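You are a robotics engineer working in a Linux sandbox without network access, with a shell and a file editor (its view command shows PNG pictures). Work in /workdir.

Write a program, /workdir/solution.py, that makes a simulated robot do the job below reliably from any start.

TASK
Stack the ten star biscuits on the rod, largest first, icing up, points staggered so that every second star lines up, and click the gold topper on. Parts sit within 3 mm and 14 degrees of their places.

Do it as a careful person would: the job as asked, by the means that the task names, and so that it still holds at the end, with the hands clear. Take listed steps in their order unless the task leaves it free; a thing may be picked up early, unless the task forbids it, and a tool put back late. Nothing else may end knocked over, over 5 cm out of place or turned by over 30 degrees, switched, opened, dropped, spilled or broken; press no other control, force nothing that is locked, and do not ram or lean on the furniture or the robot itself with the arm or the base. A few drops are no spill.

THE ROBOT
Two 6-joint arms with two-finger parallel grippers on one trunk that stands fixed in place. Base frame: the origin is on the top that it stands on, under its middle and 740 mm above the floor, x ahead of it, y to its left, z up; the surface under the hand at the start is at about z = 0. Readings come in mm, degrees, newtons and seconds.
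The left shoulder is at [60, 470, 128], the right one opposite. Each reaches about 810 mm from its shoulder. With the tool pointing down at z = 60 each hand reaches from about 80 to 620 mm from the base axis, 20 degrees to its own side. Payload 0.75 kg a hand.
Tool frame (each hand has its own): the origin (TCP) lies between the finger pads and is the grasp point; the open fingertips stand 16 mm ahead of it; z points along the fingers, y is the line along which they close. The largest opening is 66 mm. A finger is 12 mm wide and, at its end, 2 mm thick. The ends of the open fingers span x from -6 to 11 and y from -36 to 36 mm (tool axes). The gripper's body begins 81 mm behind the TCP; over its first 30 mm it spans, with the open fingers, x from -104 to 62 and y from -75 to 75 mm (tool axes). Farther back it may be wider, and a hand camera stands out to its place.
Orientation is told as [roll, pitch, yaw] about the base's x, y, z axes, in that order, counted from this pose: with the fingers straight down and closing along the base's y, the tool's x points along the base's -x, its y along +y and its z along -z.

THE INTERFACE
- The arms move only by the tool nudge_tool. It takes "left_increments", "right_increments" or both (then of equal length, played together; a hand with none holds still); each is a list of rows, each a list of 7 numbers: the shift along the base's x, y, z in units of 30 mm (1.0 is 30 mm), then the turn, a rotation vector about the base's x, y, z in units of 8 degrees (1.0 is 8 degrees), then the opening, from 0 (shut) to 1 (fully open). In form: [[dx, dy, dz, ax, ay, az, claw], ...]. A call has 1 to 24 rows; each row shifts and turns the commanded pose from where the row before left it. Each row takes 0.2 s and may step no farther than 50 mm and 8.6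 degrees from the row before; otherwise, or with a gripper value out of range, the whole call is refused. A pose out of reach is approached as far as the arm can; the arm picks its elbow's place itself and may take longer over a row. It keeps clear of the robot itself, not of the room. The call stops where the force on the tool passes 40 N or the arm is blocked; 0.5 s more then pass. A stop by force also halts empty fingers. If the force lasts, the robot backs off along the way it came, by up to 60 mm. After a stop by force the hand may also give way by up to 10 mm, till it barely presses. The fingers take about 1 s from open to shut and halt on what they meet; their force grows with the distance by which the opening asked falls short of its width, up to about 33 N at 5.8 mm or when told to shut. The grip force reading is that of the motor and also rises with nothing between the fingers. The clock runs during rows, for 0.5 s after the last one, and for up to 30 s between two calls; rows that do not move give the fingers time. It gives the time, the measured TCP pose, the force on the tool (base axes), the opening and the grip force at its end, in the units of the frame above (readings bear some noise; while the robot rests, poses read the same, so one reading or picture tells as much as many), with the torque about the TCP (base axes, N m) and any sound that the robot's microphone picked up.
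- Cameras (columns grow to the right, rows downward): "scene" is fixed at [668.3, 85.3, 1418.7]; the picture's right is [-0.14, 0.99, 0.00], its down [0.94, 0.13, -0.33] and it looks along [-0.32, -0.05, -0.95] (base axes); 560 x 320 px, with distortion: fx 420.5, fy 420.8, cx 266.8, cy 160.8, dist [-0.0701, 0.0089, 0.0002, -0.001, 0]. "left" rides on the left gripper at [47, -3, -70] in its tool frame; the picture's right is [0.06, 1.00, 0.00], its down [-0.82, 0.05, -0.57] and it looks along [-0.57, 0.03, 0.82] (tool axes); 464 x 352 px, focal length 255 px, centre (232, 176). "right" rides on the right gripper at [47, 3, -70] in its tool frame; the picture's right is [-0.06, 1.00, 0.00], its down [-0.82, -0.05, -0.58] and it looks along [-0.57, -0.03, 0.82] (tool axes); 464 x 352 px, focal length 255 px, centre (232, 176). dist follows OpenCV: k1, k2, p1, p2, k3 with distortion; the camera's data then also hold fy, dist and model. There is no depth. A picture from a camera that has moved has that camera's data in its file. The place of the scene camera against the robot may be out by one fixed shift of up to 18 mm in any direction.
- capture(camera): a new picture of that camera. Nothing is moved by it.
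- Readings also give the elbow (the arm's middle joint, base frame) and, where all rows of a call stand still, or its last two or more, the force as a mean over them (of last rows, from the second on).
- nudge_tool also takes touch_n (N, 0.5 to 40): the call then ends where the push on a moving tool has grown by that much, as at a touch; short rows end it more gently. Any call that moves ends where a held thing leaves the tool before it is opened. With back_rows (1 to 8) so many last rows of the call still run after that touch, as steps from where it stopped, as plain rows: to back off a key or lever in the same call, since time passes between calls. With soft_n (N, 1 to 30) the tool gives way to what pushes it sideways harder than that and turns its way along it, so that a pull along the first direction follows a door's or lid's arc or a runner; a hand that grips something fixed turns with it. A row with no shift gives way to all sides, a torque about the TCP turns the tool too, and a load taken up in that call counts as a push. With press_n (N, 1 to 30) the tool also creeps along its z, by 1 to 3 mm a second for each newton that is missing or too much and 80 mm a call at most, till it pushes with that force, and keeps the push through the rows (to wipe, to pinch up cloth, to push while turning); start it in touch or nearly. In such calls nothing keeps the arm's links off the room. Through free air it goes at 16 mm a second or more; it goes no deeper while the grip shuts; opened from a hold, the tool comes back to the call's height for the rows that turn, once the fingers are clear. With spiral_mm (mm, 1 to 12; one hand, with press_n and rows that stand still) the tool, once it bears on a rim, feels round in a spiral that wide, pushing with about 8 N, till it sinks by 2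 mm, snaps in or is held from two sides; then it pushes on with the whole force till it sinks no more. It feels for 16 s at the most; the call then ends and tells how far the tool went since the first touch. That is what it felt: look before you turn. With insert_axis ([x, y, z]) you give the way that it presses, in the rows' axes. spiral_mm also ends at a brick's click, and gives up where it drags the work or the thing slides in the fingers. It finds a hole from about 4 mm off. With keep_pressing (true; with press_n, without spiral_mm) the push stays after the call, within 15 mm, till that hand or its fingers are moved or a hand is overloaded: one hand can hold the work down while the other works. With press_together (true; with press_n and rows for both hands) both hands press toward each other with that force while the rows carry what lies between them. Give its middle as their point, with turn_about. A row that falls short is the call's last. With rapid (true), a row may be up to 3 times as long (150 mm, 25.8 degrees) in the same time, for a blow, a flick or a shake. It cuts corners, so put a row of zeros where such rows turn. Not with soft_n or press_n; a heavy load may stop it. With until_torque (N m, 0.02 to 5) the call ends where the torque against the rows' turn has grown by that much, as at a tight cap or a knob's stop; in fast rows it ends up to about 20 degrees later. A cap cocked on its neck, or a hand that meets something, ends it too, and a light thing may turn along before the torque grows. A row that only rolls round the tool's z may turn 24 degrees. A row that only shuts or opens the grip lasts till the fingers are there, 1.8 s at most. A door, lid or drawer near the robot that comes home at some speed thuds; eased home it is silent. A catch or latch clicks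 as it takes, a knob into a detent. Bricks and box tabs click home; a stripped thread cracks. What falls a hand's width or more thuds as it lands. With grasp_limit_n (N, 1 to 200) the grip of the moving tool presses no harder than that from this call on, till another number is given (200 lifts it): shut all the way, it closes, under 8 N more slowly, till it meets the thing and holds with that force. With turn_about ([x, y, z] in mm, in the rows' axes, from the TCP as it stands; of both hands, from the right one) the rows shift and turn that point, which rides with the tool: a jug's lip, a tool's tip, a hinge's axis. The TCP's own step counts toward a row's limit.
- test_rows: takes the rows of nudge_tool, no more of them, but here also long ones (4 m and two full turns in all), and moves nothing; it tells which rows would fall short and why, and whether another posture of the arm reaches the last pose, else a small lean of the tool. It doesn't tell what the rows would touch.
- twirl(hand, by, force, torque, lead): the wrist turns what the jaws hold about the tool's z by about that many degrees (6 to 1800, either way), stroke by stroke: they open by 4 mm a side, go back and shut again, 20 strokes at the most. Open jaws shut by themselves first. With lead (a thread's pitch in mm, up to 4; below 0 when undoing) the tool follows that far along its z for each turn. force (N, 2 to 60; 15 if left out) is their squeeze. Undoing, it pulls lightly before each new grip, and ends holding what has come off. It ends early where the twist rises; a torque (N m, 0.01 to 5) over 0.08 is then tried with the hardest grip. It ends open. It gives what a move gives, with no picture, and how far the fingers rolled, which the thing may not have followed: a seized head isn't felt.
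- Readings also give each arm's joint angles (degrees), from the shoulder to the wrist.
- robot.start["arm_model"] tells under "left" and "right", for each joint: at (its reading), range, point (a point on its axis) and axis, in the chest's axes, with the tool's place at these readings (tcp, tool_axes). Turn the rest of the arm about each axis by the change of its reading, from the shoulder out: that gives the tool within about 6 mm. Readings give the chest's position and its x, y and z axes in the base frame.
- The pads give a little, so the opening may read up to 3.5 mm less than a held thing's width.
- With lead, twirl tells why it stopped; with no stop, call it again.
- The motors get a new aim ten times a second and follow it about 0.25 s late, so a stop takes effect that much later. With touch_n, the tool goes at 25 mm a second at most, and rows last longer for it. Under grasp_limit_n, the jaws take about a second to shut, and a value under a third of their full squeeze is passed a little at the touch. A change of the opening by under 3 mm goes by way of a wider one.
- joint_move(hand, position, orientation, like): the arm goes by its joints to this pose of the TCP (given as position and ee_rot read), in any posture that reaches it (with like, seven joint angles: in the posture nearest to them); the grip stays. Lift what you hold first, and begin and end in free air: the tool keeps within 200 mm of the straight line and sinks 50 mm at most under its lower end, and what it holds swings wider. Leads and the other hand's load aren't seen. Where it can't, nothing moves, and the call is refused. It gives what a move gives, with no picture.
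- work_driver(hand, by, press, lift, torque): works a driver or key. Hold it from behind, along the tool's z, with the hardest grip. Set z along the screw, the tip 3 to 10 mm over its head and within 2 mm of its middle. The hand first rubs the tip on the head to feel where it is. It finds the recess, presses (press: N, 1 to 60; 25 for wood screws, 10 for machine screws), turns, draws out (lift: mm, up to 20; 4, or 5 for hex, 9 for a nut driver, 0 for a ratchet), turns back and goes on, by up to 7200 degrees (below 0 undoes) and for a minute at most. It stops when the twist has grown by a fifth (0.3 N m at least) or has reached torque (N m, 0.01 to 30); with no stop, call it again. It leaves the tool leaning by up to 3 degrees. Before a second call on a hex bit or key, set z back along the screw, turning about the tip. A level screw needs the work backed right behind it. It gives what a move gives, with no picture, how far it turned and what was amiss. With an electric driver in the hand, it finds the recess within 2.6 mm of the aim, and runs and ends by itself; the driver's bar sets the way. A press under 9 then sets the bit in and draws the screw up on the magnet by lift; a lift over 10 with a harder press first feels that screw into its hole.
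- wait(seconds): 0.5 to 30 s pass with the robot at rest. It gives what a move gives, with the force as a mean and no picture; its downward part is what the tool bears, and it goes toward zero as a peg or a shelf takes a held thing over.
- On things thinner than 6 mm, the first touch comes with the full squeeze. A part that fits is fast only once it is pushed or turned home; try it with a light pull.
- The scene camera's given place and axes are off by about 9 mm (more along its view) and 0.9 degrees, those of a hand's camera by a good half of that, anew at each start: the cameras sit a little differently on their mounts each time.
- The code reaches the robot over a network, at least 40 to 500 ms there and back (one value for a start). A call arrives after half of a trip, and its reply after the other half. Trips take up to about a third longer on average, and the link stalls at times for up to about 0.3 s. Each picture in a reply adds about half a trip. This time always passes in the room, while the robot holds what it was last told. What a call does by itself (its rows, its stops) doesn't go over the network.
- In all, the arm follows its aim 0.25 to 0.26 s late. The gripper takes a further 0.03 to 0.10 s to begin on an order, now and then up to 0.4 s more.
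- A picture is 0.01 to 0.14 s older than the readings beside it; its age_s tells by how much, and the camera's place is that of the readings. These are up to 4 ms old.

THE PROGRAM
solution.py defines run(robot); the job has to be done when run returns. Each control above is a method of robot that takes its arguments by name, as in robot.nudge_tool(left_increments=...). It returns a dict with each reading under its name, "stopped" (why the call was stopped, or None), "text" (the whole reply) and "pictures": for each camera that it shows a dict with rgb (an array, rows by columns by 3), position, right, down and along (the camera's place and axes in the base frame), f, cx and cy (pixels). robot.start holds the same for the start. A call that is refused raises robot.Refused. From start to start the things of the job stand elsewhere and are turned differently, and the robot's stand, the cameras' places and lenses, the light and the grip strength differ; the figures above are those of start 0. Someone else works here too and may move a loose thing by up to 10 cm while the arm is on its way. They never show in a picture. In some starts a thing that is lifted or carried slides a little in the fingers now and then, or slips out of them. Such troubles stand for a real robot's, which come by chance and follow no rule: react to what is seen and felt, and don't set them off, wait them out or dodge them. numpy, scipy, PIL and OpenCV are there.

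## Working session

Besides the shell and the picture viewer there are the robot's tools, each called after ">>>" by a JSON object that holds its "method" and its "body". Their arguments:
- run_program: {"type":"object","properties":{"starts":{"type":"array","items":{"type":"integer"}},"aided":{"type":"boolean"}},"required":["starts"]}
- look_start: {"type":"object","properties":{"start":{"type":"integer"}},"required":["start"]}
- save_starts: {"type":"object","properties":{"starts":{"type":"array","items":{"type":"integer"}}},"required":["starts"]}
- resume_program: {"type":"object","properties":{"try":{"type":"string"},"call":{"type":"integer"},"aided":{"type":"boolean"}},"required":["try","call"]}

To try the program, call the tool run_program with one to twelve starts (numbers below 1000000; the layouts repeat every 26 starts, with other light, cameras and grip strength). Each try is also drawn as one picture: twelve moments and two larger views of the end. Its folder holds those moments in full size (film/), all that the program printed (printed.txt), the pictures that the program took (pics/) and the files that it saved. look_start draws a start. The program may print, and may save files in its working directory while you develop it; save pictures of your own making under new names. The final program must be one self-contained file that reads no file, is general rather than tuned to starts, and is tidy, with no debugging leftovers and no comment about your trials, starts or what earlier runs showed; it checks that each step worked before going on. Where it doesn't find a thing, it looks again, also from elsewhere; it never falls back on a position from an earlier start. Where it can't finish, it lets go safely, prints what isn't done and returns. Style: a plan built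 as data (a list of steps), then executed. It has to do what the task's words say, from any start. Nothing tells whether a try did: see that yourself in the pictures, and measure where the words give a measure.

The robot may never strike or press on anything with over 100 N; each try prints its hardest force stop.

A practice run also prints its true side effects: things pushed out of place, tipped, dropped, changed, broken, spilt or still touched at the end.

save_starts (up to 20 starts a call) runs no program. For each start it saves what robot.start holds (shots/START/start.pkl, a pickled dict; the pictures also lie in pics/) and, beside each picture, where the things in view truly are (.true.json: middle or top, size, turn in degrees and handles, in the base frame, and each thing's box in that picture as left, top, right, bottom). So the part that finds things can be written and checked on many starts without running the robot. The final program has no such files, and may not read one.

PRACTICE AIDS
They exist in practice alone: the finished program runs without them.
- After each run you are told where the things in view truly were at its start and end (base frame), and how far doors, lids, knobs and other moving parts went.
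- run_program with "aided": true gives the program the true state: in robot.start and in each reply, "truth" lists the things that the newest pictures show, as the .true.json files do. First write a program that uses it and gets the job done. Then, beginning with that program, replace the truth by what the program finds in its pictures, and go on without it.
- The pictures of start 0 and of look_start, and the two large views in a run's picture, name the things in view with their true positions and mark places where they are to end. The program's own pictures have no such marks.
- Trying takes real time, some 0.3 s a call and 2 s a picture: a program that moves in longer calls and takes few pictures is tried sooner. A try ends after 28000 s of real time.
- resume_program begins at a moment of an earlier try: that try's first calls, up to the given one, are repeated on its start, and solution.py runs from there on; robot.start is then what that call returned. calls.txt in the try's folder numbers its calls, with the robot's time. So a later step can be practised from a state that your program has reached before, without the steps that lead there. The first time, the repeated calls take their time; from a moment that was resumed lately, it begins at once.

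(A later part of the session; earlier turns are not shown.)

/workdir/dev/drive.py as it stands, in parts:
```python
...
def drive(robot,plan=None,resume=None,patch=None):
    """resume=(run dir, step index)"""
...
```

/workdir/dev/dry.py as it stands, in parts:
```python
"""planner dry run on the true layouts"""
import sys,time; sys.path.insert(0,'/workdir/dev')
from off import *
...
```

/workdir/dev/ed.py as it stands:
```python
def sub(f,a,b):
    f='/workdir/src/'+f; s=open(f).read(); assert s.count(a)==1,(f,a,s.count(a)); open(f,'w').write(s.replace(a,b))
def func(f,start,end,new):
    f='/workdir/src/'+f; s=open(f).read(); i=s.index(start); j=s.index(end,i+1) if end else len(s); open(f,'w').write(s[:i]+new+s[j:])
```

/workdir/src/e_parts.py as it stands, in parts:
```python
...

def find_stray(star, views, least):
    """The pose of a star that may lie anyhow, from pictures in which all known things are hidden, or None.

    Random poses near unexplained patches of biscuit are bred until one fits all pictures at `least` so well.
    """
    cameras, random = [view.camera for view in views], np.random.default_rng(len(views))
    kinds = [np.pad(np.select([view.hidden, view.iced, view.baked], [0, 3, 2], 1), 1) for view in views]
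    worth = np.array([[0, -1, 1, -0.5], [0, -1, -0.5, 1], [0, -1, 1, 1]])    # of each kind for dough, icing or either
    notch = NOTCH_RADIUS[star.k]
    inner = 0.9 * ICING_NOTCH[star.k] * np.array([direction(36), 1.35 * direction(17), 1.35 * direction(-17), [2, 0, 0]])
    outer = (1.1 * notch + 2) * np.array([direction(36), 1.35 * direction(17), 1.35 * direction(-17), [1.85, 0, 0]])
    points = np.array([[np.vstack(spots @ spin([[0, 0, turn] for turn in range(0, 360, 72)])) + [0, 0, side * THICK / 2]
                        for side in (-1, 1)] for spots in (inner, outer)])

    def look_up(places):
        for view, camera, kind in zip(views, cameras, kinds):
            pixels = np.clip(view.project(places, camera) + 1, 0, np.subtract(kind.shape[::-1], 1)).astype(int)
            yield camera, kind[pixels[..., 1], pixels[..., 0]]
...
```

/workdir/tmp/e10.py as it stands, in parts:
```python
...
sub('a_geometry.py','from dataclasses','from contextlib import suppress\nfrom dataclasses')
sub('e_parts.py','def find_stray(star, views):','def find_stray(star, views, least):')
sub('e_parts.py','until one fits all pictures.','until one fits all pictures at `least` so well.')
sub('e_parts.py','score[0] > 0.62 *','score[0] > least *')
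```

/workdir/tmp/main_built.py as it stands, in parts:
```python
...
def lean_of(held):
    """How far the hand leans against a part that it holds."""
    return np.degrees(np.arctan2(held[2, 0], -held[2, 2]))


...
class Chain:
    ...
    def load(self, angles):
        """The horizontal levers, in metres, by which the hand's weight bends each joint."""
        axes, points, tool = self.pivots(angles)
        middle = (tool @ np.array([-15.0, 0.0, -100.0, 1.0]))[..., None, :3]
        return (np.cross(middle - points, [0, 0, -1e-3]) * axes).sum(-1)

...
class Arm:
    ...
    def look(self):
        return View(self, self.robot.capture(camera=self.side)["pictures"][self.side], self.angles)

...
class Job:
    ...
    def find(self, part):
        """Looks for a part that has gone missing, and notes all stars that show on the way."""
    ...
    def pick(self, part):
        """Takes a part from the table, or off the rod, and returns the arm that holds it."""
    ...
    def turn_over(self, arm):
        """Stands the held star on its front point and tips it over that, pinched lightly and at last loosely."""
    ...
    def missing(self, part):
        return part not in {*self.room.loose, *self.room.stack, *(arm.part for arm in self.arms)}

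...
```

View /workdir/tmp/a.png

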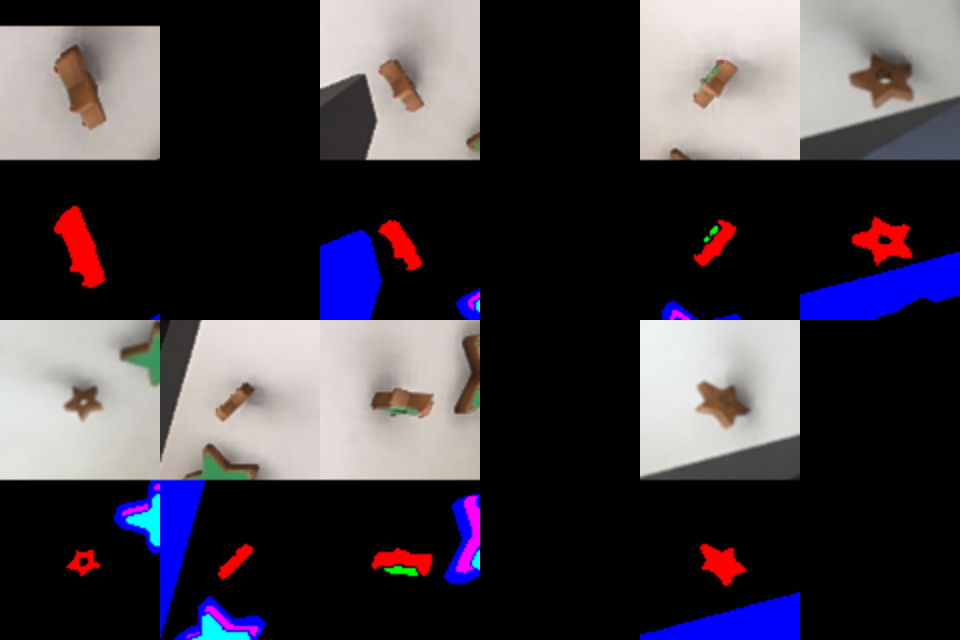

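```bash
cd /workdir && cat > tmp/e11.py <<'EOF'
import sys; sys.path.insert(0,'/workdir/dev')
from ed import *
sub('e_parts.py','def find_stray(star, views, least):','def find_stray(star, views):')
sub('e_parts.py','until one fits all pictures at `least` so well.','until one fits all pictures.')
sub('e_parts.py','''    notch = NOTCH_RADIUS[star.k]
    inner''','''    notch, least = NOTCH_RADIUS[star.k], 0.62 - 0.025 * star.k * (len(views) > 10)    # a small star fits less well
    inner''')
EOF
python tmp/e11.py; cat > dev/flip.py <<'EOF'
"""flip rig: turns a star upside down with the real turn_over, then lets the real steps deal with it"""
import numpy as np, drive
def plan(m,ks,extra=0):
    def spoil(job,k):
        star=job.stars[k]
        if job.missing(star): job.find(star)
        arm=next((a for a in job.arms if a.part),None) or job.pick(star)
        job.turn_over(arm)
    m.Job.spoil=spoil
    f=m.Job.turn_over
    def t(job,arm):
        k=arm.part.k; m.log('FLIP',k,arm.side,'x','down' if arm.part.upturned else 'up','rel %.0f'%m.lean_of(arm.held),'- - - -',np.zeros(2),0)
        f(job,arm); arm.look(); job.robot.capture(camera='scene'); m.log('SEEN',k)
    m.Job.turn_over=t
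    steps=[('survey',)]
    for k in range(10):
        steps+=[('spoil',k)]*(k in ks)+[('stack',k)]
    return steps+[('crown',),('withdraw',)]
EOF
cat > solution.py <<'EOF'
import sys,os; sys.path.insert(0,'/workdir/dev'); import drive, flip
import pickle,numpy as np
def run(robot):
    p=robot.start['left_position']
    s=min(range(26),key=lambda s:np.abs(np.subtract(pickle.load(open(f'/workdir/shots/{s}/start.pkl','rb'))['left_position'],p)).sum())
    drive.drive(robot,lambda m:flip.plan(m,[0,[1,2,3,4,5,6,7,8,9][s%9]]),patch=lambda m:setattr(m,'TRIES',14))
EOF
python dev/dry.py 3 2>&1 | tail -3
```

```text
3 r27(cost 4) l30 l24 r30 l18 r18 l18 r18 r18 r18 r8(5s)
```

>>> {"method": "run_program", "body": {"starts": [9,11,12,13,14,15,16,17], "aided": true}}

```text
start 9: the program ran to its end; ended at 1012 s after 641 calls; force stops 0; side effects: none; picture: runs/053_start9/film.png
truly, at the start (base frame, mm): biscuit tree stand middle [243.0, 57.0, 77.0], turned 0.0 degrees; iced star biscuit middle [146.0, -314.0, 6.0], turned 0.0 degrees; iced star biscuit middle [233.0, 239.0, 6.0], turned 16.0 degrees; iced star biscuit middle [437.0, 276.0, 6.0], turned 96.0 degrees; iced star biscuit middle [390.0, -49.0, 6.0], turned -174.0 degrees; iced star biscuit middle [259.0, 400.0, 6.0], turned -179.0 degrees; iced star biscuit middle [118.0, -82.0, 6.0], turned 156.0 degrees; iced star biscuit middle [261.0, -142.0, 6.0], turned 177.0 degrees; iced star biscuit middle [444.0, -223.0, 6.0], turned 6.0 degrees; iced star biscuit middle [396.0, 47.0, 6.0], turned -5.0 degrees; iced star biscuit middle [131.0, -200.0, 6.0], turned -23.0 degrees; star topper middle [86.0, 151.0, 23.0], turned 80.0 degrees
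truly, at the end (base frame, mm): biscuit tree stand middle [241.0, 54.0, 77.0], turned 1.0 degrees; iced star biscuit middle [238.0, 50.0, 28.0], turned 154.0 degrees; iced star biscuit middle [237.0, 58.0, 40.0], turned 46.0 degrees; iced star biscuit middle [236.0, 56.0, 52.0], turned 82.0 degrees; iced star biscuit middle [241.0, 50.0, 64.0], turned -170.0 degrees; iced star biscuit middle [244.0, 57.0, 76.0], turned -62.0 degrees; iced star biscuit middle [238.0, 53.0, 88.0], turned 118.0 degrees; iced star biscuit middle [243.0, 53.0, 100.0], turned -134.0 degrees; iced star biscuit middle [239.0, 57.0, 112.0], turned 45.0 degrees; iced star biscuit middle [240.0, 57.0, 124.0], turned 10.0 degrees; iced star biscuit middle [242.0, 57.0, 136.0], turned -26.0 degrees; star topper middle [241.0, 54.0, 166.0], turned 105.0 degrees
124 star 1 lay upside down
259 star 2 lay upside down
269 star 2 is not where it was

start 11: the program ran to its end; ended at 1180 s after 701 calls; force stops 0; side effects: none; picture: runs/053_start11/film.png
truly, at the start (base frame, mm): biscuit tree stand middle [260.0, 40.0, 77.0], turned -25.0 degrees; iced star biscuit middle [311.0, -359.0, 6.0], turned 0.0 degrees; iced star biscuit middle [252.0, 220.0, 6.0], turned 22.0 degrees; iced star biscuit middle [403.0, 435.0, 6.0], turned 42.0 degrees; iced star biscuit middle [530.0, -73.0, 6.0], turned 85.0 degrees; iced star biscuit middle [488.0, 212.0, 6.0], turned 82.0 degrees; iced star biscuit middle [281.0, -198.0, 6.0], turned 126.0 degrees; iced star biscuit middle [469.0, 92.0, 6.0], turned -36.0 degrees; iced star biscuit middle [69.0, -147.0, 6.0], turned 102.0 degrees; iced star biscuit middle [392.0, 204.0, 6.0], turned -115.0 degrees; iced star biscuit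 middle [456.0, -269.0, 6.0], turned 121.0 degrees; star topper middle [572.0, 205.0, 23.0], turned -10.0 degrees
truly, at the end (base frame, mm): biscuit tree stand middle [261.0, 40.0, 77.0], turned -25.0 degrees; iced star biscuit middle [258.0, 35.0, 28.0], turned 158.0 degrees; iced star biscuit middle [256.0, 43.0, 40.0], turned 53.0 degrees; iced star biscuit middle [265.0, 42.0, 52.0], turned -57.0 degrees; iced star biscuit middle [265.0, 40.0, 64.0], turned -94.0 degrees; iced star biscuit middle [257.0, 41.0, 76.0], turned 86.0 degrees; iced star biscuit middle [258.0, 39.0, 88.0], turned 122.0 degrees; iced star biscuit middle [264.0, 42.0, 100.0], turned -58.0 degrees; iced star biscuit middle [259.0, 39.0, 112.0], turned 122.0 degrees; iced star biscuit middle [263.0, 39.0, 124.0], turned -130.0 degrees; iced star biscuit middle [261.0, 38.0, 136.0], turned -166.0 degrees; star topper middle [261.0, 40.0, 166.0], turned -60.0 degrees
131 star 1 lay upside down
302 star 4 is not where it was
344 star 4 did not lie flat and free

start 12: the program ran to its end; ended at 1142 s after 627 calls; force stops 0; side effects: none; picture: runs/053_start12/film.png
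truly, at the start (base frame, mm): biscuit tree stand middle [196.0, -40.0, 77.0], turned -96.0 degrees; iced star biscuit middle [108.0, -319.0, 6.0], turned -19.0 degrees; iced star biscuit middle [189.0, 143.0, 6.0], turned 100.0 degrees; iced star biscuit middle [367.0, 387.0, 6.0], turned -167.0 degrees; iced star biscuit middle [288.0, -203.0, 6.0], turned 77.0 degrees; iced star biscuit middle [189.0, 354.0, 6.0], turned -172.0 degrees; iced star biscuit middle [292.0, -375.0, 6.0], turned -143.0 degrees; iced star biscuit middle [431.0, 28.0, 6.0], turned -148.0 degrees; iced star biscuit middle [348.0, -83.0, 6.0], turned 62.0 degrees; iced star biscuit middle [461.0, 230.0, 6.0], turned 27.0 degrees; iced star biscuit middle [434.0, -116.0, 6.0], turned -130.0 degrees; star topper middle [85.0, 157.0, 23.0], turned -125.0 degrees
truly, at the end (base frame, mm): biscuit tree stand middle [196.0, -42.0, 77.0], turned -97.0 degrees; iced star biscuit middle [191.0, -43.0, 28.0], turned 100.0 degrees; iced star biscuit middle [192.0, -46.0, 40.0], turned 135.0 degrees; iced star biscuit middle [195.0, -46.0, 52.0], turned 171.0 degrees; iced star biscuit middle [193.0, -45.0, 64.0], turned 135.0 degrees; iced star biscuit middle [199.0, -43.0, 76.0], turned -117.0 degrees; iced star biscuit middle [197.0, -38.0, 88.0], turned -9.0 degrees; iced star biscuit middle [195.0, -45.0, 100.0], turned 171.0 degrees; iced star biscuit middle [194.0, -40.0, 112.0], turned 63.0 degrees; iced star biscuit middle [198.0, -40.0, 124.0], turned -45.0 degrees; iced star biscuit middle [198.0, -42.0, 136.0], turned -81.0 degrees; star topper middle [196.0, -42.0, 166.0], turned -77.0 degrees
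122 star 1 lay upside down
366 star 5 lay upside down

start 13: the program ran to its end; ended at 1117 s after 690 calls; force stops 0; side effects: none; picture: runs/053_start13/film.png
truly, at the start (base frame, mm): biscuit tree stand middle [238.0, -64.0, 77.0], turned -73.0 degrees; iced star biscuit middle [275.0, -454.0, 6.0], turned -82.0 degrees; iced star biscuit middle [294.0, 147.0, 6.0], turned -38.0 degrees; iced star biscuit middle [513.0, 254.0, 6.0], turned 142.0 degrees; iced star biscuit middle [395.0, -173.0, 6.0], turned -74.0 degrees; iced star biscuit middle [430.0, 106.0, 6.0], turned -90.0 degrees; iced star biscuit middle [132.0, -249.0, 6.0], turned -155.0 degrees; iced star biscuit middle [603.0, -101.0, 6.0], turned -142.0 degrees; iced star biscuit middle [420.0, -285.0, 6.0], turned -175.0 degrees; iced star biscuit middle [229.0, 292.0, 6.0], turned 162.0 degrees; iced star biscuit middle [421.0, 21.0, 6.0], turned -44.0 degrees; star topper middle [380.0, 354.0, 23.0], turned 101.0 degrees
truly, at the end (base frame, mm): biscuit tree stand middle [238.0, -63.0, 77.0], turned -73.0 degrees; iced star biscuit middle [243.0, -61.0, 28.0], turned -59.0 degrees; iced star biscuit middle [240.0, -58.0, 40.0], turned -23.0 degrees; iced star biscuit middle [236.0, -67.0, 52.0], turned 157.0 degrees; iced star biscuit middle [239.0, -59.0, 64.0], turned -23.0 degrees; iced star biscuit middle [241.0, -66.0, 76.0], turned -130.0 degrees; iced star biscuit middle [238.0, -66.0, 88.0], turned -166.0 degrees; iced star biscuit middle [240.0, -65.0, 100.0], turned -130.0 degrees; iced star biscuit middle [239.0, -66.0, 112.0], turned -166.0 degrees; iced star biscuit middle [236.0, -63.0, 124.0], turned 86.0 degrees; iced star biscuit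 middle [239.0, -61.0, 136.0], turned -23.0 degrees; star topper middle [238.0, -63.0, 166.0], turned 104.0 degrees; separator plate middle [180.0, 800.0, 24.0], turned -90.0 degrees
130 star 1 lay upside down
422 star 6 lay upside down
435 star 6 did not lie flat and free
574 no arm reaches star 10

start 14: the program ran to its end; ended at 4527 s after 1755 calls; force stops 0; side effects: none; picture: runs/053_start14/film.png
truly, at the start (base frame, mm): biscuit tree stand middle [268.0, -31.0, 77.0], turned 8.0 degrees; iced star biscuit middle [309.0, -296.0, 6.0], turned 97.0 degrees; iced star biscuit middle [239.0, 168.0, 6.0], turned 101.0 degrees; iced star biscuit middle [407.0, 214.0, 6.0], turned -154.0 degrees; iced star biscuit middle [149.0, -201.0, 6.0], turned 102.0 degrees; iced star biscuit middle [141.0, 303.0, 6.0], turned -173.0 degrees; iced star biscuit middle [460.0, -390.0, 6.0], turned -10.0 degrees; iced star biscuit middle [519.0, 21.0, 6.0], turned 127.0 degrees; iced star biscuit middle [517.0, -148.0, 6.0], turned -65.0 degrees; iced star biscuit middle [293.0, 392.0, 6.0], turned 20.0 degrees; iced star biscuit middle [618.0, 58.0, 6.0], turned -83.0 degrees; star topper middle [108.0, 196.0, 23.0], turned 109.0 degrees
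truly, at the end (base frame, mm): biscuit tree stand middle [263.0, -35.0, 77.0], turned 10.0 degrees; iced star biscuit middle [267.0, -37.0, 28.0], turned -114.0 degrees; iced star biscuit middle [239.0, 168.0, 6.0], turned 101.0 degrees; iced star biscuit middle [407.0, 214.0, 6.0], turned -154.0 degrees; iced star biscuit middle [149.0, -201.0, 6.0], turned 102.0 degrees; iced star biscuit middle [141.0, 303.0, 6.0], turned -173.0 degrees; iced star biscuit middle [460.0, -390.0, 6.0], turned -10.0 degrees; iced star biscuit middle [519.0, 21.0, 6.0], turned 127.0 degrees; iced star biscuit middle [517.0, -148.0, 6.0], turned -65.0 degrees; iced star biscuit middle [293.0, 392.0, 6.0], turned 20.0 degrees; iced star biscuit middle [618.0, 58.0, 6.0], turned -83.0 degrees; star topper middle [108.0, 196.0, 23.0], turned 109.0 degrees
76 the right arm was stopped: stopped in row 4 (right hand): the held thing left the tool; the commanded pose is now the measured one
126 star 1 lay upside down
192 star 1 does not show on the stack
325 star 1 is nowhere to be seen
455 star 1 is nowhere to be seen
585 star 1 is nowhere to be seen
715 star 1 is nowhere to be seen
845 star 1 is nowhere to be seen
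975 star 1 is nowhere to be seen
1105 star 1 is nowhere to be seen
1235 star 1 is nowhere to be seen
1365 star 1 is nowhere to be seen
1495 star 1 is nowhere to be seen
1625 star 1 is nowhere to be seen
1755 star 1 is nowhere to be seen
gave up at stack [0] Trouble('star 1 is nowhere to be seen')

start 15: the program ran to its end; ended at 1437 s after 709 calls; force stops 0; side effects: none; picture: runs/053_start15/film.png
truly, at the start (base frame, mm): biscuit tree stand middle [286.0, 33.0, 77.0], turned 101.0 degrees; iced star biscuit middle [156.0, -303.0, 6.0], turned -60.0 degrees; iced star biscuit middle [280.0, 251.0, 6.0], turned 7.0 degrees; iced star biscuit middle [481.0, 360.0, 6.0], turned -158.0 degrees; iced star biscuit middle [527.0, -83.0, 6.0], turned -173.0 degrees; iced star biscuit middle [221.0, 494.0, 6.0], turned 11.0 degrees; iced star biscuit middle [324.0, -170.0, 6.0], turned 3.0 degrees; iced star biscuit middle [601.0, 157.0, 6.0], turned 103.0 degrees; iced star biscuit middle [422.0, -250.0, 6.0], turned -56.0 degrees; iced star biscuit middle [419.0, 162.0, 6.0], turned -53.0 degrees; iced star biscuit middle [496.0, 63.0, 6.0], turned 149.0 degrees; star topper middle [71.0, 188.0, 23.0], turned -91.0 degrees
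truly, at the end (base frame, mm): biscuit tree stand middle [285.0, 33.0, 77.0], turned 101.0 degrees; iced star biscuit middle [290.0, 32.0, 28.0], turned -90.0 degrees; iced star biscuit middle [281.0, 34.0, 40.0], turned 85.0 degrees; iced star biscuit middle [281.0, 30.0, 52.0], turned 124.0 degrees; iced star biscuit middle [284.0, 29.0, 64.0], turned 160.0 degrees; iced star biscuit middle [282.0, 35.0, 76.0], turned 53.0 degrees; iced star biscuit middle [284.0, 36.0, 88.0], turned 17.0 degrees; iced star biscuit middle [283.0, 35.0, 100.0], turned 52.0 degrees; iced star biscuit middle [284.0, 35.0, 112.0], turned 16.0 degrees; iced star biscuit middle [288.0, 33.0, 124.0], turned -92.0 degrees; iced star biscuit middle [285.0, 31.0, 136.0], turned 159.0 degrees; star topper middle [285.0, 33.0, 166.0], turned -61.0 degrees
128 star 1 lay upside down
497 the right arm was stopped: stopped in row 7 (right hand): the held thing left the tool; the commanded pose is now the measured one
502 star 8 lay upside down
544 the right arm was stopped: stopped in row 2 (right hand): the held thing left the tool; the commanded pose is now the measured one
549 star 8 lay upside down

start 16: the program ran to its end; ended at 989 s after 604 calls; force stops 0; side effects: none; picture: runs/053_start16/film.png
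truly, at the start (base frame, mm): biscuit tree stand middle [290.0, -25.0, 77.0], turned -94.0 degrees; iced star biscuit middle [254.0, -463.0, 6.0], turned 96.0 degrees; iced star biscuit middle [107.0, 146.0, 6.0], turned 92.0 degrees; iced star biscuit middle [373.0, 383.0, 6.0], turned 166.0 degrees; iced star biscuit middle [405.0, -217.0, 6.0], turned -85.0 degrees; iced star biscuit middle [597.0, 140.0, 6.0], turned -125.0 degrees; iced star biscuit middle [255.0, -274.0, 6.0], turned -137.0 degrees; iced star biscuit middle [416.0, 112.0, 6.0], turned -126.0 degrees; iced star biscuit middle [146.0, -257.0, 6.0], turned 60.0 degrees; iced star biscuit middle [417.0, -20.0, 6.0], turned -59.0 degrees; iced star biscuit middle [512.0, -265.0, 6.0], turned 119.0 degrees; star topper middle [303.0, 163.0, 23.0], turned 82.0 degrees
truly, at the end (base frame, mm): biscuit tree stand middle [290.0, -25.0, 77.0], turned -94.0 degrees; iced star biscuit middle [290.0, -31.0, 28.0], turned -174.0 degrees; iced star biscuit middle [285.0, -24.0, 40.0], turned 78.0 degrees; iced star biscuit middle [287.0, -22.0, 52.0], turned 42.0 degrees; iced star biscuit middle [290.0, -21.0, 64.0], turned 6.0 degrees; iced star biscuit middle [290.0, -29.0, 76.0], turned -174.0 degrees; iced star biscuit middle [292.0, -28.0, 88.0], turned -138.0 degrees; iced star biscuit middle [290.0, -28.0, 100.0], turned -174.0 degrees; iced star biscuit middle [292.0, -27.0, 112.0], turned -136.0 degrees; iced star biscuit middle [290.0, -27.0, 124.0], turned -174.0 degrees; iced star biscuit middle [291.0, -27.0, 136.0], turned -139.0 degrees; star topper middle [290.0, -25.0, 166.0], turned 120.0 degrees
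74 the right arm was stopped: stopped in row 7 (right hand): the held thing left the tool; the commanded pose is now the measured one
93 star 1 is not where it was
113 star 1 is not where it was
136 star 1 did not lie flat and free
604 the left arm has no clear way
604 the left arm has no clear way
604 the left arm has no clear way
604 the left arm has no clear way
604 the left arm has no clear way
604 the left arm has no clear way
604 the left arm has no clear way
604 the left arm has no clear way
604 the left arm has no clear way
604 the left arm has no clear way
604 the left arm has no clear way
604 the left arm has no clear way
604 the left arm has no clear way
604 the left arm has no clear way
gave up at withdraw [] Trouble('the left arm has no clear way')

start 17: the program ran to its end; ended at 985 s after 623 calls; force stops 0; side effects: none; picture: runs/053_start17/film.png
truly, at the start (base frame, mm): biscuit tree stand middle [257.0, -20.0, 77.0], turned -89.0 degrees; iced star biscuit middle [242.0, -345.0, 6.0], turned 162.0 degrees; iced star biscuit middle [78.0, 125.0, 6.0], turned 160.0 degrees; iced star biscuit middle [340.0, 285.0, 6.0], turned 1.0 degrees; iced star biscuit middle [497.0, -157.0, 6.0], turned 169.0 degrees; iced star biscuit middle [291.0, 137.0, 6.0], turned -30.0 degrees; iced star biscuit middle [266.0, -216.0, 6.0], turned 89.0 degrees; iced star biscuit middle [515.0, -12.0, 6.0], turned 138.0 degrees; iced star biscuit middle [486.0, -430.0, 6.0], turned 134.0 degrees; iced star biscuit middle [411.0, 42.0, 6.0], turned -90.0 degrees; iced star biscuit middle [389.0, -26.0, 6.0], turned -132.0 degrees; star topper middle [103.0, -45.0, 23.0], turned -117.0 degrees
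truly, at the end (base frame, mm): biscuit tree stand middle [257.0, -20.0, 77.0], turned -89.0 degrees; iced star biscuit middle [261.0, -17.0, 28.0], turned -60.0 degrees; iced star biscuit middle [253.0, -21.0, 40.0], turned 120.0 degrees; iced star biscuit middle [261.0, -17.0, 52.0], turned -60.0 degrees; iced star biscuit middle [259.0, -24.0, 64.0], turned -168.0 degrees; iced star biscuit middle [257.0, -15.0, 76.0], turned 12.0 degrees; iced star biscuit middle [254.0, -22.0, 88.0], turned 120.0 degrees; iced star biscuit middle [256.0, -22.0, 100.0], turned 156.0 degrees; iced star biscuit middle [257.0, -22.0, 112.0], turned -167.0 degrees; iced star biscuit middle [259.0, -18.0, 124.0], turned -59.0 degrees; iced star biscuit middle [256.0, -20.0, 136.0], turned 120.0 degrees; star topper middle [257.0, -20.0, 166.0], turned -76.0 degrees
124 star 1 lay upside down
```

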